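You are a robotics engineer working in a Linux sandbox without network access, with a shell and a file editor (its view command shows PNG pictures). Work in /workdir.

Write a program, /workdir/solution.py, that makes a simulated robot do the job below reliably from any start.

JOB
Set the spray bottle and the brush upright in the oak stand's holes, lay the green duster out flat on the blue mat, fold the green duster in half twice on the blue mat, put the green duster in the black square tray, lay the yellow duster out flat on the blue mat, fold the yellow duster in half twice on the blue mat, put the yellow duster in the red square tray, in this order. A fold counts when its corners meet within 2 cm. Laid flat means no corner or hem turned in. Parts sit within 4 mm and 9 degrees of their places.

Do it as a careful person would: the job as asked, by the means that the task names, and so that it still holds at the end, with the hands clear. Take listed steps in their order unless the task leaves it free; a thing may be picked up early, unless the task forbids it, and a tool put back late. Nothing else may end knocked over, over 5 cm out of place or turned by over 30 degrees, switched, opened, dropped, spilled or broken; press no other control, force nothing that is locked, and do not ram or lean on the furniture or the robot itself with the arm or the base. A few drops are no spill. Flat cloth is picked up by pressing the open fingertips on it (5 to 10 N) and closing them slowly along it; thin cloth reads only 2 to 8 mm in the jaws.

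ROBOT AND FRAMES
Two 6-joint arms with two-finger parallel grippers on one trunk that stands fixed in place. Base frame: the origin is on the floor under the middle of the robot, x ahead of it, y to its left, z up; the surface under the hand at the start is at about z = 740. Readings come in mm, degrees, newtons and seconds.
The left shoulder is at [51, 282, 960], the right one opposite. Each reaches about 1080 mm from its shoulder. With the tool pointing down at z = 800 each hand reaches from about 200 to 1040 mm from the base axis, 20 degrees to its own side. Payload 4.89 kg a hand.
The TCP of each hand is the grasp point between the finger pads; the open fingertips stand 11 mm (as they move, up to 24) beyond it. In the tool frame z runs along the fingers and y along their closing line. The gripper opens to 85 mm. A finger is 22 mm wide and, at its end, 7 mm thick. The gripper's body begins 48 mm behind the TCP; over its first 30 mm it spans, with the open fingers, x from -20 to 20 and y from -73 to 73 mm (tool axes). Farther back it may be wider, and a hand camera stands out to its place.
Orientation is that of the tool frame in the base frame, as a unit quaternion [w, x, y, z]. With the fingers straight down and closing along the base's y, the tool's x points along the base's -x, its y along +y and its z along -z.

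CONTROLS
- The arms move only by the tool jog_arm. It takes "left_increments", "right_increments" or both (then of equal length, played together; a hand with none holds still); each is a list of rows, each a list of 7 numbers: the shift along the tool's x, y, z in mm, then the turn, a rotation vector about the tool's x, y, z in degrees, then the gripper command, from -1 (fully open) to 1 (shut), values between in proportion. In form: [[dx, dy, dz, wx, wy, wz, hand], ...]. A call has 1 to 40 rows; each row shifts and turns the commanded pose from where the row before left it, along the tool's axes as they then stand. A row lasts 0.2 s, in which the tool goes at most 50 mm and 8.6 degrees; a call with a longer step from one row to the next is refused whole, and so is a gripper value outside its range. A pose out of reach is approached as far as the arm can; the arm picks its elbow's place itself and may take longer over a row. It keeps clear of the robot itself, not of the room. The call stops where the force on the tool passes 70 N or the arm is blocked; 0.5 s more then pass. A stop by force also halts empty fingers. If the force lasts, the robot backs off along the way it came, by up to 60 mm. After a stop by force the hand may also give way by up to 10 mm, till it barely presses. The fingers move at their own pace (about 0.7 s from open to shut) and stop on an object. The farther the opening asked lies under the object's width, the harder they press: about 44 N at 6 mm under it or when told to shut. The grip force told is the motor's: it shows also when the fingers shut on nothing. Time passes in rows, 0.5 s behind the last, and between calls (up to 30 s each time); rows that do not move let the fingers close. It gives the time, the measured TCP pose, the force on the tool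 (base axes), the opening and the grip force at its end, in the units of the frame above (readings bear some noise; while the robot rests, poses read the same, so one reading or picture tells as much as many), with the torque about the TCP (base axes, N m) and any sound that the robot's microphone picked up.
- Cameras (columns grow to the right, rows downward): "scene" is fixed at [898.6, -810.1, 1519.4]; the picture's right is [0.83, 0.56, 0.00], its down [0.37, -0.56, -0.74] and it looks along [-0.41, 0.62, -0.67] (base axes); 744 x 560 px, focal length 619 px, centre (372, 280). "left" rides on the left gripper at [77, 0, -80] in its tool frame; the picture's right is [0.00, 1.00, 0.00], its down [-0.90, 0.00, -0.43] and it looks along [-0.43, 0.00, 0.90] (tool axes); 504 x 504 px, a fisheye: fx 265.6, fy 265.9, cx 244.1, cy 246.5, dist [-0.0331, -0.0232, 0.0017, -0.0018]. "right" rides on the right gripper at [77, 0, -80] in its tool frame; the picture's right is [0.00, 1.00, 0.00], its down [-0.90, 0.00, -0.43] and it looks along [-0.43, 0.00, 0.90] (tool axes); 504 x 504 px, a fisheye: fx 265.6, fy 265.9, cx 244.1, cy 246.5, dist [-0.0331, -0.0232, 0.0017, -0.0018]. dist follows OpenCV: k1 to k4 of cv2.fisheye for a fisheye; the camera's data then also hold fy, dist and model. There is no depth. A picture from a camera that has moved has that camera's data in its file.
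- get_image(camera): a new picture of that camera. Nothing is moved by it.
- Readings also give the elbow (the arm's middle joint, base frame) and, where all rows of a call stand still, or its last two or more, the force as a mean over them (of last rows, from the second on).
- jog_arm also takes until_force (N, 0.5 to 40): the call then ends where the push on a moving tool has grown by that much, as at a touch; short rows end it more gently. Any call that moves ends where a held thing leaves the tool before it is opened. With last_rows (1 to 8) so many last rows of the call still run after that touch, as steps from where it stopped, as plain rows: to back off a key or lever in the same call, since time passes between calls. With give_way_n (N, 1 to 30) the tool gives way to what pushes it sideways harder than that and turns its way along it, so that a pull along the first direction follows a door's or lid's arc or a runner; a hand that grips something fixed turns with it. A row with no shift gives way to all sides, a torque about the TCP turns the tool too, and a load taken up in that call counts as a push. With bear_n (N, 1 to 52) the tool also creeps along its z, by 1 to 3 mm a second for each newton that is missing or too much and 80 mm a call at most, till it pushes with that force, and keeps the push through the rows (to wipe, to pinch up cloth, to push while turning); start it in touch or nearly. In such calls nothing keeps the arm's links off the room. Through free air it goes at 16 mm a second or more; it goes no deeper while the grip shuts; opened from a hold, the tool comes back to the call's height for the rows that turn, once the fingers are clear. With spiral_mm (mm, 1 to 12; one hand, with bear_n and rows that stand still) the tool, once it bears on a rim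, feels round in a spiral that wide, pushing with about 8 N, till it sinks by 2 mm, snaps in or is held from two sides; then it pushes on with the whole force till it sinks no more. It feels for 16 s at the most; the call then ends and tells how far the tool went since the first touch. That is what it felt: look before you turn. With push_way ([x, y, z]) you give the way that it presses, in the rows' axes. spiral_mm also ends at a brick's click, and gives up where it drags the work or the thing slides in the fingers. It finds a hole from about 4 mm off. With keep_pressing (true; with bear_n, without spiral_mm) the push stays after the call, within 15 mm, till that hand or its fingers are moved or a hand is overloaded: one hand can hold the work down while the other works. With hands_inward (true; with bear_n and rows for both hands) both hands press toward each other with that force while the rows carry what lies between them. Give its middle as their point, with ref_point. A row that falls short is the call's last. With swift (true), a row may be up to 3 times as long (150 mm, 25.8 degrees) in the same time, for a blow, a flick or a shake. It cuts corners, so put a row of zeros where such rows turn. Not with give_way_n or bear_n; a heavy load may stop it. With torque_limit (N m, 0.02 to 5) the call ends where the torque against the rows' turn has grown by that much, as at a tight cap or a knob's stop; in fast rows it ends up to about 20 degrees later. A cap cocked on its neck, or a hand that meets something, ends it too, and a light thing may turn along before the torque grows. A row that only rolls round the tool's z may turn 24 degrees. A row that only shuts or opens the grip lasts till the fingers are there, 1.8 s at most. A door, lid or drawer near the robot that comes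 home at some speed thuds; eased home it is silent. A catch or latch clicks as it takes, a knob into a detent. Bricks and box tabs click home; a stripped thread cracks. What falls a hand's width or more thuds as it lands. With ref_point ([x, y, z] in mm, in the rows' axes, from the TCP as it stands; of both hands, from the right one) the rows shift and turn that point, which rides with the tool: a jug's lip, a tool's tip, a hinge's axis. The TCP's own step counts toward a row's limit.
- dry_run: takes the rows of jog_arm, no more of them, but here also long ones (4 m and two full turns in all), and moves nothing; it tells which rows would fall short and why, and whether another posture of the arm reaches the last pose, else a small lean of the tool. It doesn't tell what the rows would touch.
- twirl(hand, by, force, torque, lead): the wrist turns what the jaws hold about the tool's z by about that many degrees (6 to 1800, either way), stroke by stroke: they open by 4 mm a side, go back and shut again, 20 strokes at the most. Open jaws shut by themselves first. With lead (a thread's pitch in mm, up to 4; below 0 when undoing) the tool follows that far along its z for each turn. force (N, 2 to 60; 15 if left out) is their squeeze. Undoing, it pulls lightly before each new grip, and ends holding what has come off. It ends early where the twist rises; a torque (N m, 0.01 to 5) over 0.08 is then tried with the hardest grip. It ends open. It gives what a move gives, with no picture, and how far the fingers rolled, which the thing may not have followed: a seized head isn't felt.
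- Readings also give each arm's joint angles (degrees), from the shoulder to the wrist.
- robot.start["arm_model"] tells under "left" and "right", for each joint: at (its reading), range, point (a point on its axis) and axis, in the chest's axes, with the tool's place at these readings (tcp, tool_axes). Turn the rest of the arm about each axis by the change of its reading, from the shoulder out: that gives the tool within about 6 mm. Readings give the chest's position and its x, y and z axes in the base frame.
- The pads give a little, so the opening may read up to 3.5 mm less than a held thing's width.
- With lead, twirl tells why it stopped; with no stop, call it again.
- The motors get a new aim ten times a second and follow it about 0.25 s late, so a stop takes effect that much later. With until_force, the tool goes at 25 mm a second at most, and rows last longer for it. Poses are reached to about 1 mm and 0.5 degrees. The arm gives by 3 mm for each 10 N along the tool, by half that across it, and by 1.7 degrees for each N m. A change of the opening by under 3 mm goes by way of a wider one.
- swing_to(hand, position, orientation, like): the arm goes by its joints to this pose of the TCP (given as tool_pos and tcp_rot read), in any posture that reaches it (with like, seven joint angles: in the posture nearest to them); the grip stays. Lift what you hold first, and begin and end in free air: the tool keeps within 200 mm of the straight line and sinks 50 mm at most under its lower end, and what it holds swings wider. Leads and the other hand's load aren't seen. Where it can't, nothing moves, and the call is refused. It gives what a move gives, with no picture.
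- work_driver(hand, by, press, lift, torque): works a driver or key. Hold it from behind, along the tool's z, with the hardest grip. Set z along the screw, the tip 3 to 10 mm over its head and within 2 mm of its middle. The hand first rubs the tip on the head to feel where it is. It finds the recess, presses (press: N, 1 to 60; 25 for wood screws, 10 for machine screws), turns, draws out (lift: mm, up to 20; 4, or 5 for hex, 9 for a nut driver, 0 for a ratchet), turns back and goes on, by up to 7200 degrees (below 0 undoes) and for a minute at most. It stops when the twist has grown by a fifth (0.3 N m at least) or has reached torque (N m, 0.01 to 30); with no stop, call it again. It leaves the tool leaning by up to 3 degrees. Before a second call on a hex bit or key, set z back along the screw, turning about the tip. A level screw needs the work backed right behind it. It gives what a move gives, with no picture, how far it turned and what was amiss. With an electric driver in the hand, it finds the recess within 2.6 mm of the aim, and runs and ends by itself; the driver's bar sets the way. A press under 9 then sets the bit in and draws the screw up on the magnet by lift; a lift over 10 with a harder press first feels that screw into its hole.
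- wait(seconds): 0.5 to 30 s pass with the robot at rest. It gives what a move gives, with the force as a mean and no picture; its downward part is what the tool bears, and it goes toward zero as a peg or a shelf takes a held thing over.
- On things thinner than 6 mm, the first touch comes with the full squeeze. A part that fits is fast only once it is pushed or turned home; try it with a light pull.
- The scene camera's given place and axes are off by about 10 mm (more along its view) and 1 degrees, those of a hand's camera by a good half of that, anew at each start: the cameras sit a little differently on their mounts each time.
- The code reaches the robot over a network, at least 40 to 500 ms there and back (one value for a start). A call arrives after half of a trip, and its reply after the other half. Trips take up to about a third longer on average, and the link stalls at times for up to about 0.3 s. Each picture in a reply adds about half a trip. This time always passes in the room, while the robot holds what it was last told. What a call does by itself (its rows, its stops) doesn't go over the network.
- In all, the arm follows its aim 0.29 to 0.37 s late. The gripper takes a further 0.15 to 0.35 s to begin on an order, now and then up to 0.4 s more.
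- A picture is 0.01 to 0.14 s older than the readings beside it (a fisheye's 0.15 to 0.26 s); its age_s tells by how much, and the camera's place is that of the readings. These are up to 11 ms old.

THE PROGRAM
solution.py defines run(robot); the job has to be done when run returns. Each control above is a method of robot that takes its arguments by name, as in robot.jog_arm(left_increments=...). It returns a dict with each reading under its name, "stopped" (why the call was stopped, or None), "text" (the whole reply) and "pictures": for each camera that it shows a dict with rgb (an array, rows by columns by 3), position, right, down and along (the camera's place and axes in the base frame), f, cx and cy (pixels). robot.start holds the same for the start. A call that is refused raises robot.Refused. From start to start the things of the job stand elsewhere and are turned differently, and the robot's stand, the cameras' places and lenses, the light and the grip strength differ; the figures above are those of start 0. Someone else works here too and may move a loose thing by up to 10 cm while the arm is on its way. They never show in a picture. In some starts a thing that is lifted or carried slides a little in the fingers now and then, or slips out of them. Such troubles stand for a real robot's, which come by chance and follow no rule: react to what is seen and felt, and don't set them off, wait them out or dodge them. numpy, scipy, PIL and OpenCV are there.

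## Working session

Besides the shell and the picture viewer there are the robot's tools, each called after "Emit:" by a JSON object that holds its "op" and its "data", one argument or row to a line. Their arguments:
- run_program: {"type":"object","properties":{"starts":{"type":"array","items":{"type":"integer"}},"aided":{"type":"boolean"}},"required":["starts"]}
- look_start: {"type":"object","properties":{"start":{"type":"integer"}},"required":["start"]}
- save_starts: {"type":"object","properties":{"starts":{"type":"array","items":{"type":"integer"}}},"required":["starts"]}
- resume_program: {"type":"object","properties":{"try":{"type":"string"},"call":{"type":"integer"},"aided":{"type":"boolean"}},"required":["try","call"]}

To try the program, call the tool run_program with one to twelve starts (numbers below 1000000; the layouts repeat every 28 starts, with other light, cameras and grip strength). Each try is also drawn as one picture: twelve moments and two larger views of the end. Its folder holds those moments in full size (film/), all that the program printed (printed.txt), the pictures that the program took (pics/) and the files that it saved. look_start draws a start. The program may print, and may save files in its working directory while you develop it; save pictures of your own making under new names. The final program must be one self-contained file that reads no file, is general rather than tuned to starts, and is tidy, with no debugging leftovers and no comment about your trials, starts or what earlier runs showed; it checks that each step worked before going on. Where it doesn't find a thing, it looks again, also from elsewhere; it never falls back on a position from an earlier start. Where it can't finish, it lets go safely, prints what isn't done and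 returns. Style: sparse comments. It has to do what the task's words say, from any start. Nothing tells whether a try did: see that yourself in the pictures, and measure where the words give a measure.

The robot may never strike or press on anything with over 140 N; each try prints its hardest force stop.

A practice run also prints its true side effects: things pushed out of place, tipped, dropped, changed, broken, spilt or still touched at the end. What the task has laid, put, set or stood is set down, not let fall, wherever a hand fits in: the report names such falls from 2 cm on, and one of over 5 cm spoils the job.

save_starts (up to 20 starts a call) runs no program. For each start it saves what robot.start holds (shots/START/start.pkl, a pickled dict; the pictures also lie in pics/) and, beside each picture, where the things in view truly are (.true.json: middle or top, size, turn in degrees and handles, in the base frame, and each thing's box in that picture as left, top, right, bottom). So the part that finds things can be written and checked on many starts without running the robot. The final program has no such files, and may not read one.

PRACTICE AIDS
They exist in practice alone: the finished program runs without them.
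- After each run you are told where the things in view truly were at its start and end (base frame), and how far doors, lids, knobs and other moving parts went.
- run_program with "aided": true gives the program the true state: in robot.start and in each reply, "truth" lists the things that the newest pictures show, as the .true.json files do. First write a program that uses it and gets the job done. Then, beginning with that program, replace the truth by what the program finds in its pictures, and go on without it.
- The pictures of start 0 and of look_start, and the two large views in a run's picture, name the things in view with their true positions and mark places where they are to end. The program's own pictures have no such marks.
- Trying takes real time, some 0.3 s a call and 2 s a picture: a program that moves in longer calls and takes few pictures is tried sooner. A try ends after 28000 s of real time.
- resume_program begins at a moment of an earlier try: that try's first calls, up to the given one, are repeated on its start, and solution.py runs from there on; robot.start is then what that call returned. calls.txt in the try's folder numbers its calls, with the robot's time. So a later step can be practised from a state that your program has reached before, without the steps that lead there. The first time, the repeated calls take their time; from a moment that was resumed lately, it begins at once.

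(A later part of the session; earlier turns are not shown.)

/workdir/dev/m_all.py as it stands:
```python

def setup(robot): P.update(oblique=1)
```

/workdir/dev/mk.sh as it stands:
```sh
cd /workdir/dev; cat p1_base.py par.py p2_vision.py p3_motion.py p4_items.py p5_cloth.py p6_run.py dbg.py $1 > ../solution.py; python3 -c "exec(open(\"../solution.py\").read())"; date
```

```bash
cd /workdir/dev; sed -n 1,250p p5_cloth.py
```

```text
# ------------------------------------------------------------------ dusters

OVERHANG = 36.0
VIEWS = {1: (750, 240), 2: (758, 195, "right")}  # by folds: the cloth's level, the lens over it, the hand


def jaws(hand, along):
    """Fingers down and closing along that line, the camera on the hand's outer or near side."""
    liked = -45 * SIDE[hand]
    return down(liked + wrap(heading(along) - 90 - liked, 180))


def by_tips(t, R, width=0.0):
    """The TCP's place when the fingertips' lowest edge is at t."""
    return t - R[:, 2] * tip(width) + UP * 11 * abs(R[2, 0])


def reaching(hand, t, R, width=None, rows=1):
    """A waypoint for the fingertips, leaning outward where the arm is too short."""
    for a in range(0, 46, 2):
        Q = lean(R, unit(t[:2] - BASE[hand][:2]), a)
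        if posture(hand, by_tips(t, Q), Q)[0] < STRETCH:
            break
    return way(by_tips(t, Q), Q, width, rows)


def slanted(t, yaw, tilt, width, rows=1):
    """A waypoint for the right hand slanting along a heading, its lower fingertip at t; the slant yields to the arm's limits."""
    options = []
    for change in sorted(range(-20, 13, 2), key=abs):
        R = lean(down(yaw + 90), toward(yaw), tilt + change)
        across, gap = R[:, 1] * np.sign(R[2, 1]), max(width, 8)
        p = t + across * gap / 2 - R[:, 2] * tip(gap)
        stretch, wrist = posture("right", p, R)
        options.append((max(stretch - STRETCH, CRAMPED - dist(wrist[:2], BASE["right"][:2]), 0), way(p, R, width, rows)))
    return min(options, key=lambda o: o[0])[1]


class Duster:
    """Lays out, folds and stows one duster."""

    def __init__(self, arms, bench, colour):
        self.arms, self.bench, self.colour, self.tray = arms, bench, colour, TRAYS[colour]
        self.place = bench.mat + [0, 330]
        self.taken = {}
        self.doubted = np.zeros(2)
        self.chance = np.random.default_rng(0)

    def leaning(self, hand, R, tips):
        """The least lean about the closing line that gets the fingertips to those places, and what is still amiss."""
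        def strain(p, Q):
            stretch, wrist = posture(hand, p, Q)
            wall = self.bench.mat[1] + WALL
            return max(stretch - STRETCH - 6, wrist[1] + 90 - wall, (p + Q @ LENS)[1] + 55 - wall, 0.0)

        options = [lean(R, unit(R[:2, 0]), a) for a in sorted(range(-35, 36, 5), key=abs)]
        strains = [max(strain(by_tips(t, Q), Q) for t in tips) for Q in options]
        return options[int(np.argmin(strains))], min(strains)

    def tips(self, hand):
        p, R = self.arms.pose(hand)
        return p - by_tips(np.zeros(3), R)

    def see(self, z=745.0, height=265.0, hand=None):
        arms, mat = self.arms, self.bench.mat
        tries = [(None, 0), (None, 0), (None, 70), (None, 140), (mat + [0, 250], 170), (None, 70), (mat - [0, 300], 170), (None, 70)]
        for where, extra in tries:
            x, y = self.place if where is None else where
            y = min(y, mat[1] + WALL - 230)
            eye = hand or ("left" if y > mat[1] - 180 else "right")
            for pitch in range(0, 41, 4):
                lens = at([x - (height + extra) * np.tan(np.radians(pitch + 7)), y], z + height + extra)
                R = lean(down(), toward(0), pitch)
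                if posture(eye, lens - R @ LENS, R)[0] < STRETCH:
                    break
            arms.park(*set(HANDS) - {eye})
            arms.rise([eye], 860)
            sheet = find_sheet(arms.look_from(eye, lens, 0, pitch, 85), self.colour, [x, y], 420, z)
            if sheet:
                centred, self.place = dist(sheet.middle, self.place) < 70, sheet.middle
                if sheet.whole and (centred or extra) and where is None:
                    return sheet
        raise Unfinished(f"the {self.colour} duster was not found")

    def was_moved(self, sheet, view, p, z):
        """A close view may differ by the cloth's height alone, so each place is doubted only once."""
        if dist(sheet.middle, self.doubted) < 6 or not sheet.has_left(view, self.colour, p, z):
            return False
        log('MOVED')  #D
        self.doubted = sheet.middle
        return True

    def scoop(self, sheet, edges, width=P['w'], depth=P['d'], z=746.0, tilt=0.0, force=7, least=2.0):
        """Pinches up hems, each given by a point and the way into the cloth. The inner finger stays put."""
        arms, high, low = self.arms, {}, {}
        arms.park(*set(HANDS) - set(edges))
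        for h, (p, d) in edges.items():
            c = p + d * (depth - width / 2)
            R, _ = self.leaning(h, lean(jaws(h, d), d, tilt), [at(c, z + 45), at(c, z), at(p + d * depth, z)])
            over = by_tips(at(c, z + 60), R, width)
            high[h] = [way(at((over + arms.aim[h][0]) / 2, max(arms.aim[h][0][2] - 30, over[2] + 30)), R, width),
                       way(over), way(rows=2)]
            low[h] = by_tips(at(c, z + 12), R, width)
        arms.move(high)
        for h, (p, d) in edges.items():
            view = arms.look(h)
            if self.was_moved(sheet, view, p - d * 15, z):
                return False
            close = find_sheet(view, self.colour, p, 110, z)
            shift = np.clip((close.hem(p, d)[0] - sheet.hem(p, d)[0]) @ d, -5, 5) if close else 0
            log('HEM', h, round(shift, 1))  #D
            low[h] += at(d * shift, 0)
        arms.move({h: [way(p, rows=4), way()] for h, p in low.items()})
        arms.settle(low)
        arms.move({h: [way(rows=8)] for h in edges}, bear_n=force)
        arms.move({h: [way(arms.aim[h][0] + at(d * (width / 2 - 2), 0), width=0, rows=6), way(rows=3)]
                   for h, (_, d) in edges.items()}, bear_n=force)
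        self.taken = {h: (self.tips(h), arms.aim[h][1], -d) for h, (_, d) in edges.items()}
        log('PINCH', [arms.width(h) for h in edges])  #D
        if min(arms.width(h) for h in edges) < least:
            self.release({h: -d for h, (_, d) in edges.items()})
            return False
        return True

    def release(self, ways, gap=14.0, lift=70.0):
        """Opens by one finger only, the one that lies in the given direction, then lifts clear."""
        plans = {}
        for h, d in ways.items():
            t, R, width = self.tips(h) + at(d * gap / 2, 0), self.arms.aim[h][1], self.arms.width(h) + gap
            plans[h] = [reaching(h, t + at(d * on, up), R, width, rows) for on, up, rows in ((0, 0, 4), (6, 25, 3), (6, lift, 3))]
            plans[h].append(way(plans[h][-1][0] + UP * 30, width=85, rows=4))
        self.arms.move(plans)
        self.taken = {}

    def recover(self):
        """After a stopped move, whichever hand still has the duster lays it down."""
        arms = self.arms
        holding = [h for h in HANDS if arms.aim[h][2] + 1 < arms.width(h) < 30 and arms.aim[h][2] < 9][:1]
        for h in set(HANDS) - set(holding):
            arms.go(h, width=max(arms.width(h), 30), rows=3)
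            arms.park(h)
        for h in holding:
            if h in self.taken:
                (t, R, outward), now = self.taken[h], self.tips(h)
                top = at((t + now) / 2, max(now[2], t[2] + min(dist(t, now) / 2, 100)))
                arms.move({h: [reaching(h, top, R), reaching(h, t + UP * 8, R)]}, step=20)
                self.release({h: outward})
            else:
                self.trail(h)

    # laying out

    def can_pinch(self, p):
        """Tells whether the fingers find level ground and room there."""
        bench = self.bench
        rims = [abs(d) if colour == self.tray else d for colour, d in bench.off_trays(p).items()]
        return p[0] > bench.front + 24 and min(rims + [60]) > 32 and (not bench.stand or dist(p, bench.stand[0]) > 120)

    def ends(self, sheet, right, left, inward):
        along = unit(left - right)
        return {"left": sheet.hem(left - along * 22, inward), "right": sheet.hem(right + along * 22, inward)}

    def out_of_reach(self, edges):
        return max(self.leaning(h, jaws(h, d), [at(p, 790), at(p + d * 26, 746)])[1] for h, (p, d) in edges.items()) > 0

    def long_side(self, sheet):
        """Two pinches on a straight side of the outline, best one between two square corners."""
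        corners, found = sheet.polygon(), []
        steps = np.roll(corners, -1, 0) - corners
        skew = [abs(wrap(heading(b) - heading(a) - 90)) for a, b in zip(np.roll(steps, 1, 0), steps)]
        for i, (p, step) in enumerate(zip(corners, steps)):
            length, along = np.linalg.norm(step), unit(step)
            if length < 185 or abs(along[1]) < 0.72:
                continue
            for slide in {0, max(length - 260, 0)}:
                right, left = sorted((p + along * slide, p + along * min(slide + 260, length)), key=lambda q: q[1])
                edges = self.ends(sheet, right, left, perp(along))
                if all(self.can_pinch(q + d * 8) for q, d in edges.values()) and not self.out_of_reach(edges):
                    flaw = abs(length - 255) / 2 + skew[i] + skew[(i + 1) % len(skew)] + self.chance.normal(0, 20)
                    found.append((flaw, edges))
        return min(found, key=lambda f: f[0])[1] if found else None

    def draw_near(self, sheet):
        """The left hand draws the duster by its near hem to where both hands reach it."""
        mat, (right, left) = self.bench.mat, sheet.near
        hem, inward = (right + left) / 2, -perp(unit(left - right))
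        if not self.scoop(sheet, {"left": sheet.hem(hem, inward)}):
            return
        start, R, _ = self.taken.pop("left")
        goal = np.array([mat[0] - 165, hem[1] - min(0.3 * (hem[0] - mat[0] + 190), max(hem[1] - mat[1] - 290, 0))])
        marks = [start + at(-inward * 20, 15), at(goal + [25, 0], 765), at(goal, 753)]
        self.place = goal + [110, 0]
        self.arms.move({"left": [way(by_tips(t, Q), Q) for t, Q in zip(marks, (R, down(-90), down(-90)))]}, step=20)
        self.release({"left": toward(180)})

    def spread(self, sheet, edges, farther=0.0):
        """Lifts the duster by two corners till it hangs, and lays it away from the robot onto the mat."""
        arms, mat = self.arms, self.bench.mat
        if not self.scoop(sheet, edges):
            return
        t, R = ({h: self.taken[h][i] for h in HANDS} for i in (0, 1))
        half, edge = dist(t["left"], t["right"]) / 2 - 1, mat[0] - self.bench.half[0]
        hem = np.array([np.clip(600, edge + 14, edge + 45), mat[1] + np.clip(max(680 - mat[0], 0) / 2 - mat[1] / 4, -18, 20)])
        sway = unit(hem - (t["left"] + t["right"])[:2] / 2)[1]

        def over_mat(h, dx, z):
            return reaching(h, at(hem + [dx + farther * (dx + 75) / 300, SIDE[h] * half], z), down(-90 * SIDE[h]))

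        arms.move({h: [way(by_tips(t[h] + [2, -SIDE[h], 40], R[h]), rows=4)] for h in HANDS})
        self.taken, self.place = {}, hem + [125 + farther / 2, 0]
        arms.move({h: [way(by_tips(t[h] + [30, sway * dy - SIDE[h], dz], R[h])) for dy, dz in ((60, 150), (140, 250))]
                   + [over_mat(h, -75, 990), way(rows=4)] for h in HANDS}, step=25)
        arms.move({h: [over_mat(h, dx, z) for dx, z in ((-55, 964), (10, 941), (125, 848), (193, 780), (224, 754))]
                   + [way(rows=2)] for h in HANDS}, step=15)
        self.release({h: toward(0) for h in HANDS})

    def trail(self, hand):
        """Lets the duster hang from one hand and trails it slantwise across the mat."""
        arms, d = self.arms, toward(56 * SIDE[hand])
        start = self.bench.mat + [70 - self.bench.half[0], -140 * SIDE[hand]]
        R, t = jaws(hand, d), self.tips(hand)
        self.taken, self.place = {}, start + d * 180
        arms.move({hand: [reaching(hand, at(t, max(t[2], 900)), arms.aim[hand][1]), reaching(hand, at((t[:2] + start) / 2, 1080), R),
                          reaching(hand, at(start - d * 40, 1110), R), way(rows=5)]}, step=30)
        marks = ((-30, 1070), (40, 1020), (200, 870), (300, 780), (335, 756))
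        arms.move({hand: [reaching(hand, at(start + d * s, z), R) for s, z in marks] + [way(rows=2)]}, step=20)
        self.release({hand: d})

    def shake_out(self, sheet):
        """Takes the duster up by one of its points, or else by its middle."""
        spots = [(dist(p, sheet.centre), p, sheet.inward(p)) for p in sheet.polygon()]
        spots += [(-100, (p + sheet.centre * k) / (1 + k), unit(sheet.centre - p)) for p in sheet.rim[::40] for k in (0, 1, 9)]
        spots = [(worth + self.chance.normal(0, 30), p, d) for worth, p, d in spots if self.can_pinch(p + d * 10)]
        if not spots:
            raise Unfinished(f"the {self.colour} duster lies where it cannot be pinched")
        _, p, d = max(spots, key=lambda s: s[0])
        hand = min(HANDS, key=lambda h: posture(h, at(p, 770), down())[0])
        if self.scoop(sheet, {hand: (p, d)}, 40, 30, 750, force=8):
            self.trail(hand)

    def is_flat(self, sheet):
        return sheet.sides.min() > 246 and sheet.dent < 12.5 and sheet.blunt < 25 and sheet.area > 63500

    def is_taut(self, sheet):
        return sheet.sides[::2].mean() > 252.8 and abs(sheet.yaw) < 4 and -10 < sheet.shear < 2

    def is_placed(self, sheet):
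        offsets = sheet.corners - self.bench.mat
        return (box_distance(offsets, *self.bench.half).max() < -3 and abs(sheet.yaw) < 10
                and sheet.corners[:, 0].max() < max(925, self.bench.mat[0] + 80))
```

```bash
cd /workdir/dev; sed -n 251,481p p5_cloth.py; cat p6_run.py
```

```text
    def lay_flat(self):
        spreads, widest = 0, 0
        for _ in range(P.get("tries", 30)):
            sheet = self.see()
            note("sheet", self.colour, sheet)  #D
            flat = self.is_flat(sheet)
            if flat and self.is_placed(sheet) and (self.is_taut(sheet) or spreads > 2):
                return sheet
            spreads, widest = (0 if sheet.area > widest + 4000 else spreads + 1), max(widest, sheet.area)
            right, left = sheet.near
            edges = self.ends(sheet, right, left, -perp(unit(left - right)))
            usual = (232 < dist(right, left) < 275 and sheet.area > 41000 and abs(unit(left - right)[1]) > 0.72
                     and all(self.can_pinch(p + d * 8) for p, d in edges.values()))
            edges = edges if usual else self.long_side(sheet)
            try:
                if not edges or spreads > (7 if flat else 3 if usual else 1):
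                    spreads, widest = 0, 0
                    self.shake_out(sheet)
                elif self.out_of_reach(edges):
                    self.draw_near(sheet)
                else:
                    self.spread(sheet, edges, 0 if usual else 80)
            except Blocked as e:
                log('BLOCKED', e)  #D
                self.recover()
        raise Unfinished(f"the {self.colour} duster does not lie flat")

    # folding

    def crease(self, hand, corner, onward, outward):
        """How far the lower hem has slid beside a hand that holds the upper one, and the crease's distance from it."""
        chart = Chart(self.arms.look(hand), corner - onward * 60, 130, 746)
        rim = np.vstack([np.zeros((0, 2))] + chart.shapes(tidy(chart.mask(self.colour), 2, 4)))
        ahead, inside = (rim - corner) @ onward, (corner - rim) @ outward
        hem, back = ahead[(inside < 22) & (abs(ahead) < 40)], ahead[(abs(inside - 20) < 8) & (ahead < -85)]
        if not (len(hem) and len(back)):
            return 0.0, np.inf
        return np.percentile(hem, 95), np.percentile(hem, 95) - np.median(back[back < back.min() + 7])

    def carry_over(self, folds, onward, height, span, gain, tol, tilt, rise, shorten, least):
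        """Carries the pinched hems over, anew till the crease is in the middle; each hand has an end, a corner and a side."""
        arms = self.arms

        def reached(h, t, R):
            for a in range(0, 46, 2):
                Q = lean(R, unit(t[:2] - BASE[h][:2]), a)
                if posture(h, by_tips(t, Q), Q)[0] < STRETCH + 4:
                    break
            return by_tips(t, Q), Q

        def arc(h, angles):
            start, R, _ = self.taken[h]
            end = folds[h][0] + at(onward * (slid[h] - shorten * extra - SIDE[h] * twist) - perp(onward) * twist, 0)
            start = start + at(onward * slid[h], 0)
            return [way(*reached(h, start + (end - start) * (1 - np.cos(a)) / 2 + UP * (height - extra) * np.sin(a),
                                 R @ turn(rotvec(R.T @ jaws(h, onward)) * min(1, a / 2)))) for a in np.radians(angles)]

        slid, extra, twist, first = dict.fromkeys(folds, 0.0), 0.0, 0.0, 12
        for attempt in range(5):
            arms.move({h: arc(h, np.arange(first, 181, 12)) + [way(rows=2)] for h in folds})
            slides, lengths = zip(*[self.crease(h, corner, onward, outward) for h, (_, corner, outward) in folds.items()])
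            miss, slant = span - np.mean(lengths), lengths[-1] - lengths[0]
            log('CREASE', f'e{extra:.1f}t{twist:.0f}', np.round(slides).astype(int), np.round(span - np.array(lengths), 1))  #D
            lost = not (abs(miss) < 13 and abs(slant) < 18)
            lost = lost or P.get('loop')  #D
            miss = max(miss, least - extra)
            if not lost and abs(miss) < tol + attempt * 0.7 and abs(slant - 2) < P['slant'] + attempt * 0.7:
                break
            if lost or attempt == 4:
                arms.move({h: arc(h, np.arange(168, 0, -12)) + arc(h, [4]) for h in folds})
                self.release({h: -onward for h in folds})
                return
            arms.move({h: arc(h, np.arange(168, 59, -12)) for h in folds})
            slid, extra, first = dict(zip(folds, slides)), extra + miss * gain / (1 + attempt / 2), 60
            twist += P['twist'] * (slant - np.clip(slant, -3, 7))
        plans, gap = {}, P['gap']
        for h in folds:
            end = self.tips(h) + UP * rise
            for a in np.arange(tilt, -1, -2.0):
                R = lean(jaws(h, onward), -onward, a)
                if posture(h, by_tips(end, R), R)[0] < STRETCH + 4:
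                    break
            t = end + at(onward * gap / 2, gap * np.sin(np.radians(a)) / 2 + 3)
            plans[h] = [way(*reached(h, end, R), rows=4)] + [way(*reached(h, t + at(onward * on, up), R), arms.width(h) + gap, rows)
                                                             for on, up, rows in ((0, 0, 5), (15, 25, 3), (15, 70, 2))] + [way(width=70, rows=3)]
        arms.move(plans)
        if len(folds) == 2: both(arms, 'out2')  #D
        self.taken = {}

    def fold_first(self, sheet):
        c = sheet.corners
        far, near = unit(c[2] - c[1]), unit(c[3] - c[0])
        edges = {"left": sheet.hem(c[2] - far * P['in1'], perp(far)), "right": sheet.hem(c[1] + far * P['in1'], perp(far))}
        if not self.scoop(sheet, edges, P['w1'], P['d1']):
            return
        half = dist(self.tips("left"), self.tips("right")) / 2
        middle = (c[0] + c[3]) / 2 - near * (P['bias'][self.colour] + min(0, 1 - sheet.shear))
        short = {h: P['short1'] + SIDE[h] * P['skew1'] + (self.tips(h)[:2] - c[1]) @ perp(far) for h in HANDS}
        folds = {h: (at(middle + near * SIDE[h] * half - perp(near) * short[h], 762), corner, near * SIDE[h])
                 for h, corner in zip(HANDS, (c[3], c[0]))}
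        self.carry_over(folds, perp(near), P['arc1'], P['span1'], P['gain1'], P['tol1'], P['tilt1'], P['rise1'], P['k1'], -5)
        self.place = (c[0] + c[3]) / 2 - perp(near) * 62

    def fold_second(self, sheet):
        c = sheet.corners
        along = unit(c[1] - c[2])
        edges = {"left": sheet.hem(c[3] + perp(along) * P['in2'], along)}
        if not self.scoop(sheet, edges, P['w2'], P['d2'], 750, P['t2'], P['f2'], P['least2']):
            return
        t = self.tips("left")[:2]
        end = t + along * (2 * (sheet.centre - t) @ along - P['short2']) - perp(along) * P['pull2']
        self.carry_over({"left": (at(end, P['z2']), c[0], -perp(along))}, along, P['arc2'], P['span2'], P['gain2'], P['tol2'], P['tilt2'], P['rise2'], P['k2'], P['low2'])
        self.place = sheet.centre + along * 62

    # stowing

    def find_tray(self):
        bench = self.bench
        bench.trays[self.tray] = None
        for _ in bench.survey():
            if bench.trays[self.tray]:
                near = bench.trays[self.tray][0]
                view = self.arms.look_from("right", at(near - [25, 0], 1000))
                bench.trays[self.tray] = find_tray(view, self.tray, near, 220, bench.front)
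            if bench.trays[self.tray]:
                return
        raise Unfinished(f"the {self.tray} tray was not found")

    def push_out(self, sheet, by):
        """Pushes the packet from behind, toward the table's front edge."""
        arms, R, y = self.arms, down(), sheet.centre[1]
        start, end = sheet.rim[:, 0].max() + 22, sheet.corners[1:3, 0].mean() + 11 - by

        def fingers(x, z):
            return way(by_tips(at([x, y], z), R, 80), R, 80)

        arms.move({"right": [fingers(start, 860), fingers(start, 815), way(rows=2)]})
        if self.was_moved(sheet, arms.look("right"), sheet.corners[1], 758):
            return
        arms.move({"right": [fingers(start, 772), way(rows=2)]})
        if not arms.move({"right": [fingers(start, MAT + 4)]}, step=5, until_force=5):
            arms.move({"right": [fingers(start, MAT + 4), fingers(end, MAT + 4), fingers(end + 12, MAT + 8)]}, step=8)
            self.place = sheet.centre - [by, 0]

    def clamp(self, held):
        """Grips all four corners from above and below, where they stand out over the table's edge."""
        arms = self.arms

        def path(*marks):
            return {"right": [slanted(at(held + toward(P['cyaw']) * d, z), P['cyaw'], 40, width, rows) for d, z, width, rows in marks]}

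        arms.move(path((-54, 850, 85, 1), (-54, 716, 85, 5), (-3, 718, 85, 5), (-1, 738, 45, 4), (0, 744, 14, 5), (0, 744, 0, 5)))
        log('PINCH', [arms.width("right")])  #D
        if arms.width("right") > 6:
            return True
        arms.move(path((-3, 730, 60, 4), (-54, 716, 85, 4)))
        return False

    def stow(self, sheet):
        """Takes the packet by its corners at the table's edge and trails it into the tray along its diagonal."""
        arms, front, tray = self.arms, self.bench.front, self.bench.trays[self.tray]
        depth, back = sheet.sides[::2].mean(), sheet.corners[1:3, 0].mean()
        if back - depth > front - OVERHANG + 7:
            return self.push_out(sheet, back - depth - front + OVERHANG + 3)
        held = np.array([front - P['off'], sheet.corners[0][1] + P['from_end']])
        if not self.clamp(held):
            return
        if P.get('film'): arms.look('right'); log('LAY')  #D
        middle = local(np.array([back - depth / 2, sheet.centre[1]]), held, 45)
        plan = [slanted(at(held + toward(45) * d, z), P['cyaw'], 40, 0) for d, z in ((6, 775), (35, 825), (80, 875), (110, 930))]
        for last in (False, False, True):
            yaw = tray[1] - 45
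            inward = toward(yaw)
            goal = tray[0] - inward * (middle[0] + P['back3']) - perp(inward) * middle[1]
            path = [slanted(at(goal + inward * d, z), yaw + P['cyaw'] - 45, tilt, 0) for d, z, tilt in P['lay3']]
            arms.move({"right": plan + path[:1] + [way(rows=2)]}, step=15)
            seen, plan = find_tray(arms.look("right"), self.tray, tray[0], 260, front, self.colour), []
            log('TRAY', tray, seen)  #D
            if P.get('film'): log('LAY'); arms.robot.get_image(camera='scene')  #D
            if last or not seen or not 8 < dist(seen[0], tray[0]) < 125:
                break
            tray = seen
        self.place, self.bench.trays[self.tray] = tray[0], tray
        for w in path[1:] if P.get('film') else []: arms.move({"right": [w, way(rows=1)]}, step=15); arms.look('right'); log('LAY')  #D
        arms.move({"right": path[1 + 5 * P.get('film', 0):] + [way(rows=2)]}, step=15)
        marks = ((0, 752, 35, 4), (-20, 765, 35, 4), (-30, 802, 35, 3), (-30, 862, 85, 4))
        arms.move({"right": [slanted(at(goal + inward * d, z), yaw + P['cyaw'] - 45, 35, width, rows) for d, z, width, rows in marks]})
        if P.get('oblique'): above(arms, tray[0] - inward * 88, self.colour[0] + ' tray', yaw - 35, 1)  #D

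    # the whole course

    def is_folded(self, sheet, folds):
        """A layer whose corner misses by much makes the outline that much longer."""
        ends, edges = sheet.sides[::2], sheet.sides[1::2]
        if folds == 1:
            return 110 < ends.min() and ends.max() < 140 and edges.min() > 242 and 31000 < sheet.area < 35500 and abs(sheet.yaw) < 30
        offset = sheet.centre - self.bench.mat
        return 105 < sheet.sides.min() and sheet.sides.max() < 150 and 15000 < sheet.area < 19800 and -150 < offset[1] and abs(sheet.yaw) < 25

    def is_stowed(self, sheet):
        tray = self.bench.trays.get(self.tray)
        return tray and box_distance(local(sheet.rim, *tray), 85, 85).max() < 6 and 15000 < sheet.area < 22000

    def finish(self):
        """Looks after every step, and goes on from the state that the duster is really in."""
        folds, sheet = 0, None
        for _ in range(20):
            try:
                if folds == 0:
                    self.fold_first(self.lay_flat())
                elif folds == 1:
                    self.fold_second(sheet)
                else:
                    self.stow(sheet)
            except Blocked as e:
                log('BLOCKED', e)  #D
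                self.recover()
            was = folds  #D
            if folds == 1:
                self.find_tray()
            for folds in {0: (1, 0), 1: (2, 1, 0), 2: (2, 0)}[folds]:
                if folds:
                    sheet = self.see(*VIEWS[folds])
                    note('stow' if self.is_stowed(sheet) else 'pushed' if was == 2 else f'fold{folds}', self.colour, sheet)  #D
                    if folds == 2 and P.get('oblique') and (was == 1 and self.is_folded(sheet, 2)): above(self.arms, sheet.corners[0], self.colour[0] + (' tray' if was == 2 else ' mat'), sheet.yaw, 1)  #D
                    if folds == 2 and self.is_stowed(sheet):
                        return
                    if self.is_folded(sheet, folds):
                        break
        raise Unfinished(f"the {self.colour} duster did not get folded and stowed")
# ----------------------------------------------------------------- the job

def withdraw(arms):
    """Sets down whatever a hand still holds, and takes both hands clear."""
    for hand in HANDS:
        try:
            if arms.aim[hand][2] + 1.5 < arms.width(hand):
                arms.go(hand, at(arms.aim[hand][0], TABLE + 26), step=5, until_force=4)
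                arms.go(hand, width=min(arms.width(hand) + 20, 85), rows=4)
            arms.park(hand)
        except (Blocked, arms.robot.Refused) as trouble:
            print(f"The {hand} hand could not be taken clear: {trouble}")


def run(robot):
    robot = Spy(robot); setup(robot)  #D
    arms = Arms(robot)
    to_do = [f"set the {name} in the stand" for name in ITEMS]
    to_do += [f"lay out and fold the {colour} duster and put it in the {tray} tray" for colour, tray in TRAYS.items()]
    try:
        bench = Bench(arms)
        seating = Seating(arms, bench)
        for name in ITEMS:
            if P.get('skip'): break  #D
            seating.seat(name)
            to_do.pop(0)
        for colour in TRAYS:
            if P.get('items'): break  #D
            Duster(arms, bench, colour).finish()
            to_do.pop(0)
    except (Unfinished, Blocked, robot.Refused) as trouble:
        log('FAIL', trouble)  #D
        print(f"Stopped: {trouble}. Not done: {'; '.join(to_do)}.")
    withdraw(arms)
```

```bash
cd /workdir/dev; sh mk.sh m_all.py; cat o3.py
```

```text
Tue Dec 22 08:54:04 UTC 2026
from sheets import *
import json
exec(open('obl.py').read().split('for d in')[0].split('import json')[1])
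K=int(sys.argv[2]) if len(sys.argv)>2 else 12; S=160; ims=[]
for d in sorted(glob.glob('/workdir/runs/' + sys.argv[1]),key=lambda d:int(d.split('start')[1])):
    if not os.path.exists(d+'/log.txt'): continue
    row=[]; c1=None; keep={}
    def add(im,t):
        im=Image.fromarray(im); D=ImageDraw.Draw(im)
        for i in range(0,S,25): D.line((i,S-4,i,S),fill='black'); D.line((0,i,4,i),fill='black')
        D.text((6,2),d.split('start')[1]+' '+t,fill=(255,0,255)); keep[col+t]=im
    top=lambda v,c,z,r=32: boost(Chart(v,c,r,z,2*r/S).rgb[:S,:S]).transpose(1,0,2)[::-1,::-1].copy()
    for n,l in entries(d,'NOTE sheet|NOTE stow|SHOT out2|TOP|OBL|LOW'):
        if l.startswith('NOTE'):
            c1=np.array(eval(re.search(r' c (\[\[.*?\]\])', l).group(1))); col=l.split()[2][0]
            continue
        v=load(d,n)
        if l.startswith('SHOT'):
            h=v.meta['hand']; add(top(v,c1[3 if h=='left' else 0]+[10,-8*SIDE[h]],748),'f1 '+h); continue
        c=np.array(json.loads(l[l.index('[['):]))[0]
        if l[0]=='T': add(top(v,c+([10,10] if 'mat' in l else [10,-8]),756),l[4:l.index('[[')])
        elif l[0]=='L':
            m=np.linspace(-32,32,S); g=v.sample(at(c+[0,8],756)+m[None,:,None]*[0,-1,0]+m[:,None,None]*[0,0,-1]); add(np.uint8((g/np.percentile(g,97)).clip(0,1)**0.7*255),'low')
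        else:
            o=at(c+(0 if 'tray' in l else 6),755 if 'tray' in l else 752); z=unit(o-v.pos); x=unit(np.cross(z,UP)); y=np.cross(z,x); m=np.linspace(-32,32,S)
            add(boost(v.sample(o+m[None,:,None]*x+m[:,None,None]*y)),'o'+l[6])
    row=list(keep.values())
    ims+=row+[Image.new('RGB',(S,S))]*(-len(row)%K)
tile(ims,K)
```

Emit:
{"op": "run_program", "data": {
  "starts": [46,49,50,52,55,65]
}}

```text
start 46: the program ran to its end; ended at 531 s after 281 calls; force stops 0; side effects: none; picture: runs/049_start46/film.png
truly, at the start (base frame, mm): oak stand middle [787.0, -473.0, 756.0], turned -63.0 degrees; spray bottle middle [691.0, -479.0, 790.0], turned 17.0 degrees; dusting brush middle [613.0, -461.0, 780.0], turned 123.0 degrees; green duster middle [525.0, 322.0, 751.0]; blue mat top [635.0, -5.0, 742.0], turned -90.0 degrees; duster tray black top [528.0, -283.0, 744.0], turned -86.0 degrees; yellow duster middle [803.0, 366.0, 753.0]; duster tray red top [723.0, -285.0, 744.0], turned -91.0 degrees; square tray middle [723.0, -285.0, 750.0], turned -91.0 degrees; square tray middle [528.0, -283.0, 750.0], turned -86.0 degrees
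truly, at the end (base frame, mm): oak stand middle [787.0, -473.0, 756.0], turned -63.0 degrees; spray bottle middle [775.0, -451.0, 798.0], turned 20.0 degrees; dusting brush middle [801.0, -498.0, 788.0], turned 72.0 degrees; green duster middle [523.0, -277.0, 757.0]; blue mat top [635.0, -5.0, 742.0], turned -90.0 degrees; duster tray black top [528.0, -282.0, 744.0], turned -86.0 degrees; yellow duster middle [719.0, -280.0, 757.0]; duster tray red top [722.0, -285.0, 744.0], turned -91.0 degrees; square tray middle [528.0, -282.0, 750.0], turned -86.0 degrees

start 49: the program ran to its end; ended at 627 s after 316 calls; force stops 0; side effects: none; picture: runs/049_start49/film.png
truly, at the start (base frame, mm): oak stand middle [841.0, -477.0, 756.0], turned -180.0 degrees; spray bottle middle [487.0, -487.0, 790.0], turned -111.0 degrees; dusting brush middle [655.0, -521.0, 780.0], turned 139.0 degrees; green duster middle [521.0, 314.0, 751.0]; blue mat top [635.0, -5.0, 742.0], turned -90.0 degrees; duster tray black top [538.0, -316.0, 744.0], turned -93.0 degrees; yellow duster middle [796.0, 371.0, 753.0]; duster tray red top [729.0, -289.0, 744.0], turned -90.0 degrees; square tray middle [729.0, -289.0, 750.0], turned -90.0 degrees; square tray middle [538.0, -316.0, 750.0], turned -93.0 degrees
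truly, at the end (base frame, mm): oak stand middle [840.0, -477.0, 756.0], turned -180.0 degrees; spray bottle middle [864.0, -476.0, 798.0], turned -106.0 degrees; dusting brush middle [811.0, -477.0, 788.0], turned 144.0 degrees; green duster middle [545.0, -307.0, 756.0]; blue mat top [635.0, -5.0, 742.0], turned -90.0 degrees; duster tray black top [538.0, -316.0, 744.0], turned -93.0 degrees; yellow duster middle [727.0, -284.0, 759.0]; duster tray red top [729.0, -289.0, 744.0], turned -90.0 degrees; square tray middle [538.0, -316.0, 750.0], turned -93.0 degrees

start 50: the program ran to its end; ended at 581 s after 284 calls; force stops 0; side effects: none; picture: runs/049_start50/film.png
truly, at the start (base frame, mm): oak stand middle [839.0, -450.0, 756.0], turned -40.0 degrees; spray bottle middle [627.0, -520.0, 790.0], turned 153.0 degrees; dusting brush middle [623.0, -439.0, 780.0], turned 105.0 degrees; green duster middle [674.0, 345.0, 751.0]; blue mat top [785.0, -5.0, 742.0], turned -90.0 degrees; duster tray black top [666.0, -284.0, 744.0], turned -87.0 degrees; yellow duster middle [947.0, 345.0, 753.0]; duster tray red top [878.0, -289.0, 744.0], turned -90.0 degrees
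truly, at the end (base frame, mm): oak stand middle [839.0, -450.0, 756.0], turned -40.0 degrees; spray bottle middle [820.0, -435.0, 798.0], turned -169.0 degrees; dusting brush middle [860.0, -469.0, 788.0], turned 74.0 degrees; green duster middle [671.0, -283.0, 757.0]; blue mat top [785.0, -5.0, 742.0], turned -90.0 degrees; duster tray black top [666.0, -284.0, 744.0], turned -87.0 degrees; yellow duster middle [881.0, -284.0, 757.0]; duster tray red top [878.0, -289.0, 744.0], turned -90.0 degrees; square tray middle [666.0, -284.0, 750.0], turned -87.0 degrees

start 52: the program ran to its end; ended at 643 s after 344 calls; force stops 0; side effects: none; picture: runs/049_start52/film.png
truly, at the start (base frame, mm): oak stand middle [746.0, -419.0, 756.0], turned 80.0 degrees; spray bottle middle [560.0, -448.0, 790.0], turned 5.0 degrees; dusting brush middle [496.0, -349.0, 780.0], turned -26.0 degrees; green duster middle [560.0, 422.0, 751.0]; blue mat top [685.0, 95.0, 742.0], turned -90.0 degrees; duster tray black top [591.0, -188.0, 744.0], turned -92.0 degrees; yellow duster middle [820.0, 428.0, 753.0]; duster tray red top [799.0, -210.0, 744.0], turned -78.0 degrees; square tray middle [591.0, -188.0, 750.0], turned -92.0 degrees; square tray middle [799.0, -210.0, 750.0], turned -78.0 degrees
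truly, at the end (base frame, mm): oak stand middle [746.0, -419.0, 756.0], turned 80.0 degrees; spray bottle middle [742.0, -441.0, 798.0], turned 7.0 degrees; dusting brush middle [753.0, -390.0, 788.0], turned 37.0 degrees; green duster middle [591.0, -185.0, 757.0]; blue mat top [685.0, 95.0, 742.0], turned -90.0 degrees; duster tray black top [591.0, -188.0, 744.0], turned -92.0 degrees; yellow duster middle [797.0, -204.0, 757.0]; duster tray red top [799.0, -210.0, 744.0], turned -78.0 degrees

start 55: the program ran to its end; ended at 721 s after 380 calls; force stops 0; side effects: none; picture: runs/049_start55/film.png
truly, at the start (base frame, mm): oak stand middle [846.0, -409.0, 756.0], turned -70.0 degrees; spray bottle middle [648.0, -394.0, 790.0], turned 148.0 degrees; dusting brush middle [974.0, -321.0, 780.0], turned 155.0 degrees; green duster middle [672.0, 471.0, 751.0]; blue mat top [785.0, 95.0, 742.0], turned -90.0 degrees; duster tray black top [671.0, -189.0, 744.0], turned -87.0 degrees; yellow duster middle [928.0, 435.0, 753.0]; duster tray red top [890.0, -180.0, 744.0], turned -88.0 degrees
truly, at the end (base frame, mm): oak stand middle [846.0, -409.0, 756.0], turned -69.0 degrees; spray bottle middle [836.0, -387.0, 798.0], turned 150.0 degrees; dusting brush middle [856.0, -436.0, 788.0], turned 78.0 degrees; green duster middle [668.0, -184.0, 757.0]; blue mat top [785.0, 95.0, 742.0], turned -90.0 degrees; duster tray black top [671.0, -189.0, 744.0], turned -87.0 degrees; yellow duster middle [892.0, -179.0, 757.0]; duster tray red top [890.0, -180.0, 744.0], turned -88.0 degrees

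start 65: the program ran to its end; ended at 699 s after 314 calls; force stops 0; side effects: none; picture: runs/049_start65/film.png
truly, at the start (base frame, mm): oak stand middle [811.0, -435.0, 756.0], turned 173.0 degrees; spray bottle middle [578.0, -366.0, 790.0], turned -91.0 degrees; dusting brush middle [705.0, -374.0, 780.0], turned 44.0 degrees; green duster middle [680.0, 421.0, 751.0]; blue mat top [785.0, 45.0, 742.0], turned -90.0 degrees; duster tray black top [671.0, -231.0, 744.0], turned -92.0 degrees; yellow duster middle [936.0, 352.0, 753.0]; duster tray red top [885.0, -261.0, 744.0], turned -85.0 degrees; square tray middle [671.0, -231.0, 750.0], turned -92.0 degrees; square tray middle [885.0, -261.0, 750.0], turned -85.0 degrees
truly, at the end (base frame, mm): oak stand middle [811.0, -435.0, 756.0], turned 173.0 degrees; spray bottle middle [836.0, -438.0, 798.0], turned -100.0 degrees; dusting brush middle [782.0, -430.0, 788.0], turned 39.0 degrees; green duster middle [671.0, -224.0, 756.0]; blue mat top [785.0, 45.0, 742.0], turned -90.0 degrees; duster tray black top [671.0, -231.0, 744.0], turned -92.0 degrees; yellow duster middle [885.0, -260.0, 757.0]; duster tray red top [885.0, -261.0, 744.0], turned -85.0 degrees
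```

```bash
cd /workdir/dev; python3 o3.py '049*'; for d in ../runs/049*; do echo $d; grep -E 'NOTE|CREASE|BLOCK|FAIL|MOVED' $d/log.txt | sed -e 's/c \[\[.*\]\] //' | cut -c1-130; cat $d/printed.txt | tail -2; done
```

```text
../runs/049_start46
NOTE sheet green sides [190.  258.5 190.9 250.1] size [198.4 286.5] area 49217 dent 11.7 blunt 29 shear -3 None
NOTE sheet green sides [257. 259. 259. 262.] size [266.2 265.2] area 66343 dent 7.3 blunt 16 shear -1 None
CREASE e0.0t0 [-9  2] [ 0.4 -3.4]
NOTE fold1 green sides [121.1 266.1 122.1 267.1] size [133.1 278.1] area 33329 dent 5.6 blunt 23 shear 8 None
CREASE e0.0t0 [-4] [-4.]
NOTE fold2 green sides [126.3 130.  130.1 134.5] size [132.3 143.2] area 16960 dent 3.1 blunt 21 shear -11 None
NOTE pushed green sides [125.2 131.7 126.  124.8] size [129.5 142.4] area 16353 dent 3.9 blunt 22 shear -11 None
NOTE stow green sides [133.2 131.6 136.9 126.8] size [147.9 136.9] area 18007 dent 2.9 blunt 22 shear 11 None
NOTE sheet yellow sides [144.8 253.4 176.3 267.3] size [178.9 298.5] area 45892 dent 7.8 blunt 42 shear -9 None
NOTE sheet yellow sides [249.9 248.6 254.4 245.2] size [260.1 256.1] area 62851 dent 8.5 blunt 18 shear -2 None
NOTE sheet yellow sides [252.5 250.5 254.6 257.5] size [266. 265.] area 65426 dent 8.1 blunt 18 shear -4 None
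CREASE e0.0t0 [-1 -2] [7.5 5.5]
CREASE e6.5t0 [ 0 -1] [3.5 1.5]
NOTE fold1 yellow sides [125.6 269.1 128.8 256.1] size [131.  274.1] area 32836 dent 8.4 blunt 18 shear 9 None
CREASE e0.0t0 [-1] [7.8]
CREASE e4.7t0 [-2] [-3.3]
NOTE fold2 yellow sides [128.7 129.  130.7 129.1] size [135. 138.] area 16841 dent 3.2 blunt 21 shear -11 None
NOTE pushed yellow sides [120.8 129.7 126.  120.6] size [129.8 137.7] area 16235 dent 1.8 blunt 30 shear -13 None
NOTE stow yellow sides [131.6 129.  131.7 128. ] size [135. 138.] area 17386 dent 1.9 blunt 21 shear 7 None
../runs/049_start49
NOTE sheet green sides [191.7 256.5 192.  250. ] size [198.  285.9] area 49217 dent 12.2 blunt 30 shear -2 None
NOTE sheet green sides [254.  256.  257.1 261. ] size [264.2 265.1] area 65719 dent 7.4 blunt 16 shear -2 None
CREASE e0.0t0 [-7  0] [ 0.5 -3.4]
NOTE fold1 green sides [124.7 266.  127.9 262. ] size [131.8 277.4] area 33261 dent 5.3 blunt 21 shear 10 None
CREASE e0.0t0 [-4] [4.7]
CREASE e2.8t0 [-3] [-3.8]
NOTE fold2 green sides [127.6 133.1 133.4 131. ] size [136.3 139.1] area 17225 dent 3.2 blunt 21 shear -8 None
NOTE pushed green sides [123.7 134.  129.  121.1] size [132.1 139.2] area 16574 dent 1.6 blunt 22 shear -7 None
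NOTE stow green sides [137.  131.  133.7 126.5] size [141.7 137.6] area 18248 dent 3.0 blunt 25 shear 4 None
NOTE sheet yellow sides [149.3 253.6 176.7 260.8] size [178.9 299.5] area 46090 dent 3.9 blunt 41 shear -10 None
MOVED
NOTE sheet yellow sides [150.5 253.  176.6 259.6] size [179.  298.6] area 45963 dent 3.2 blunt 41 shear -10 None
NOTE sheet yellow sides [207.8 257.5 222.3 257.2] size [234.6 263.5] area 55785 dent 6.9 blunt 19 shear 8 None
NOTE sheet yellow sides [258.  254.1 256.2 262.2] size [262.5 268.8] area 65700 dent 6.9 blunt 17 shear 2 None
CREASE e0.0t0 [-11   0] [ 1.9 -4.2]
NOTE fold1 yellow sides [119.5 269.7 131.7 256. ] size [134.2 278.4] area 33913 dent 4.0 blunt 25 shear 10 None
CREASE e0.0t0 [-6] [-2.4]
NOTE fold2 yellow sides [129.2 132.3 125.3 124.9] size [137.1 139.2] area 17147 dent 5.5 blunt 31 shear -6 None
NOTE pushed yellow sides [125.8 134.2 115.5 117.5] size [128.1 142.7] area 16083 dent 2.8 blunt 32 shear -8 None
NOTE stow yellow sides [131.2 125.6 123.4 123. ] size [140.5 136.5] area 17170 dent 5.1 blunt 30 shear 7 None
../runs/049_start50
NOTE sheet green sides [191.7 255.  192.  249.5] size [197. 283.] area 48777 dent 13.7 blunt 28 shear -2 None
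NOTE sheet green sides [253.8 256.3 254.4 259.8] size [264.2 264.6] area 65294 dent 7.2 blunt 18 shear -2 None
CREASE e0.0t0 [-11   2] [5.4 0.2]
CREASE e2.8t0 [-6  1] [ 2.6 -3.4]
NOTE fold1 green sides [119.6 267.4 128.4 260.6] size [132.8 279.2] area 33349 dent 5.6 blunt 24 shear 11 None
CREASE e0.0t0 [-4] [2.1]
NOTE fold2 green sides [126.2 135.4 133.2 132.7] size [137.7 143.4] area 17353 dent 3.9 blunt 21 shear -11 None
NOTE pushed green sides [127.1 135.6 130.  125.3] size [135.1 143.2] area 17121 dent 2.5 blunt 23 shear -13 None
NOTE stow green sides [138.3 131.6 135.6 127.5] size [143.7 141.8] area 18500 dent 2.0 blunt 26 shear 7 None
NOTE sheet yellow sides [160.8 252.5 177.3 249.5] size [178.4 296.8] area 45699 dent 3.8 blunt 38 shear -13 None
NOTE sheet yellow sides [250.5 247.9 254.  237.7] size [259.9 256.8] area 61789 dent 18.9 blunt 19 shear -3 None
NOTE sheet yellow sides [255.  246.  253.8 255.5] size [266.9 260.8] area 64097 dent 9.5 blunt 19 shear -5 None
CREASE e0.0t0 [-3 -3] [ 5.5 -0.5]
CREASE e2.5t0 [-3 -4] [ 1.5 -0.5]
NOTE fold1 yellow sides [120.1 266.5 125.3 258. ] size [133.6 275.5] area 33139 dent 5.8 blunt 21 shear 9 None
CREASE e0.0t0 [-4] [1.5]
NOTE fold2 yellow sides [128.9 128.1 130.8 126.2] size [138. 139.] area 16901 dent 2.9 blunt 20 shear -16 None
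NOTE pushed yellow sides [132.4 127.1 130.1 115.6] size [137. 136.] area 16660 dent 3.5 blunt 25 shear -14 None
NOTE stow yellow sides [128.3 129.  124.1 132.1] size [135.  141.6] area 17360 dent 3.3 blunt 25 shear 10 None
../runs/049_start52
NOTE sheet green sides [189.2 257.6 190.9 250.9] size [198.2 286.1] area 49097 dent 12.3 blunt 29 shear -3 None
MOVED
NOTE sheet green sides [189.7 257.4 191.  250.5] size [198.2 285.9] area 49118 dent 12.0 blunt 30 shear -3 None
NOTE sheet green sides [252.2 254.4 250.2 256.2] size [259.8 265.1] area 65084 dent 5.4 blunt 20 shear -2 None
NOTE sheet green sides [255.6 259.  259.  258.5] size [265.5 266.3] area 66411 dent 7.6 blunt 18 shear -3 None
CREASE e0.0t0 [-7  2] [-1.5 -1.7]
NOTE fold1 green sides [123.5 266.2 127.3 258.6] size [133.2 274.5] area 33005 dent 5.9 blunt 19 shear 9 None
CREASE e0.0t0 [0] [-3.1]
NOTE fold2 green sides [123.9 131.5 134.  131.2] size [136.8 140.2] area 17072 dent 2.8 blunt 19 shear -11 None
NOTE pushed green sides [123.8 133.  130.5 122.8] size [133. 140.] area 16650 dent 2.6 blunt 21 shear -13 None
NOTE stow green sides [136.  131.1 133.6 127.4] size [140.6 142.3] area 18340 dent 1.3 blunt 26 shear 8 None
NOTE sheet yellow sides [146.8 251.9 175.3 261.5] size [178.  297.9] area 45567 dent 4.5 blunt 42 shear -10 None
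MOVED
NOTE sheet yellow sides [145.9 252.9 175.8 263.2] size [178.4 298.6] area 45738 dent 6.1 blunt 42 shear -10 None
NOTE sheet yellow sides [198.6 257.5 224.7 257.8] size [237.5 264.7] area 55605 dent 4.8 blunt 19 shear 11 None
NOTE sheet yellow sides [255.5 254.8 256.2 260.3] size [261.7 268.8] area 65732 dent 6.4 blunt 16 shear 5 None
NOTE sheet yellow sides [254.5 255.6 254.5 258.6] size [265.  269.9] area 64913 dent 10.9 blunt 19 shear -8 None
CREASE e0.0t0 [ 1 -3] [-2.5 -0. ]
NOTE fold1 yellow sides [126.7 265.6 126.3 257.6] size [134.4 272.7] area 33535 dent 6.5 blunt 21 shear 8 None
CREASE e0.0t0 [-3] [3.6]
CREASE e2.2t0 [-2] [-2.8]
NOTE fold2 yellow sides [127.  127.3 130.2 133.5] size [140. 136.] area 16935 dent 1.4 blunt 21 shear -14 None
NOTE pushed yellow sides [122.7 127.3 127.6 125.8] size [138. 134.] area 16588 dent 1.6 blunt 32 shear -17 None
NOTE stow yellow sides [130.5 131.1 135.7 123. ] size [139.7 140.4] area 17768 dent 2.9 blunt 36 shear 13 None
../runs/049_start55
BLOCKED stopped in row 4 (right hand): the held thing left the tool; the commanded pose is now the measured one
NOTE sheet green sides [191.8 257.6 190.7 250.7] size [198.7 286.5] area 49348 dent 12.3 blunt 29 shear -3 None
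NOTE sheet green sides [253.  207.8 192.  261.1] size [265.4 258.1] area 57093 dent 1.5 blunt 30 shear 58 None
NOTE sheet green sides [279.5  92.  257.2 254.2] size [267.7 256.9] area 51510 dent 0.5 blunt 82 shear 24 None
NOTE sheet green sides [258.  285.2 142.5 255.4] size [261.3 268.3] area 53204 dent 6.2 blunt 35 shear -43 None
NOTE sheet green sides [261.  259.  257.  256.1] size [271.6 265.4] area 66469 dent 8.7 blunt 19 shear 6 None
NOTE sheet green sides [261.  257.5 261.  256.5] size [268. 265.] area 66793 dent 6.8 blunt 16 shear -3 None
CREASE e0.0t0 [-7 -5] [-2.4 -1.7]
CREASE e-2.0t0 [-11  -5] [-1.3 -1.6]
NOTE fold1 green sides [127.  264.  130.1 259. ] size [138. 269.] area 34501 dent 2.9 blunt 21 shear 1 None
CREASE e0.0t0 [-1] [6.1]
CREASE e3.7t0 [-4] [4.5]
CREASE e5.5t0 [-3] [0.5]
NOTE fold2 green sides [129.  127.1 136.5 128.5] size [139.4 137.4] area 17300 dent 4.8 blunt 26 shear -2 None
NOTE pushed green sides [129.3 128.  132.1 115.1] size [134. 136.] area 16488 dent 5.9 blunt 28 shear -5 None
NOTE stow green sides [130.  132.8 124.3 138.4] size [140.  140.1] area 17754 dent 4.2 blunt 29 shear 2 None
NOTE sheet yellow sides [161.  253.6 176.6 249.4] size [178.7 298.1] area 45833 dent 3.6 blunt 41 shear -12 None
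NOTE sheet yellow sides [250.1 247.1 255.1 244.1] size [259.9 257.5] area 62375 dent 18.0 blunt 19 shear -1 None
NOTE sheet yellow sides [253.5 250.5 255.1 257. ] size [266.6 263.6] area 65455 dent 7.4 blunt 19 shear -2 None
CREASE e0.0t0 [ 0 -7] [10.5  7.5]
CREASE e9.0t0 [-1 -4] [-1.  -0.5]
NOTE fold1 yellow sides [119.2 267.5 123.8 260.6] size [134.1 276.2] area 33316 dent 6.6 blunt 22 shear 9 None
CREASE e0.0t0 [-3] [1.6]
NOTE fold2 yellow sides [129.3 138.5 132.2 131.1] size [137.2 147.1] area 17822 dent 3.5 blunt 23 shear -14 None
NOTE pushed yellow sides [130.4 138.5 130.5 122. ] size [136.2 144. ] area 17475 dent 2.8 blunt 25 shear -13 None
NOTE stow yellow sides [141.6 130.6 131.1 130.1] size [144.2 140.6] area 18342 dent 3.1 blunt 23 shear 6 None
../runs/049_start65
NOTE sheet green sides [189.9 257.3 190.6 248.8] size [197.6 287.3] area 49052 dent 11.4 blunt 28 shear -3 None
NOTE sheet green sides [257.2 262.2 257.2 262.2] size [265.6 266.4] area 66377 dent 7.4 blunt 16 shear -0 None
CREASE e0.0t0 [-1 -3] [ 2.2 -1.4]
NOTE fold1 green sides [120.6 268.5 125.2 257.8] size [130.9 274.2] area 33015 dent 5.2 blunt 25 shear 9 None
CREASE e0.0t0 [-3] [3.5]
CREASE e2.1t0 [-3] [-0.5]
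NOTE fold2 green sides [128.9 133.  131.7 129. ] size [135.1 140.3] area 17130 dent 2.8 blunt 21 shear -9 None
NOTE pushed green sides [128.4 133.6 129.5 121.1] size [133.2 140.7] area 16730 dent 3.1 blunt 22 shear -9 None
NOTE stow green sides [134.1 133.5 134.9 129. ] size [139.8 140.6] area 18068 dent 2.4 blunt 22 shear 9 None
NOTE sheet yellow sides [160.9 252.8 177.5 249. ] size [177.4 298.4] area 45745 dent 4.0 blunt 45 shear -12 None
NOTE sheet yellow sides [252.6 244.3 253.8 239.4] size [261.6 252.5] area 61222 dent 22.6 blunt 19 shear -3 None
NOTE sheet yellow sides [251.1 246.1 255.  256.2] size [265.  262.6] area 64769 dent 7.8 blunt 18 shear -6 None
CREASE e0.0t0 [-1 -2] [0.5 4.3]
CREASE e2.4t-0 [ 0 -2] [0.5 3.1]
NOTE fold1 yellow sides [126.3 268.3 126.8 256.3] size [131.6 273.8] area 32557 dent 7.1 blunt 18 shear 9 None
CREASE e0.0t0 [-5] [1.4]
NOTE fold2 yellow sides [125.6 135.6 133.5 130.2] size [137.5 140.1] area 17146 dent 5.1 blunt 21 shear -12 None
NOTE pushed yellow sides [128.7 133.  133.  118.6] size [135.2 138.7] area 16835 dent 3.7 blunt 25 shear -12 None
NOTE stow yellow sides [133.9 132.1 135.2 124.6] size [137.8 139.4] area 17514 dent 3.7 blunt 24 shear 9 None
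```

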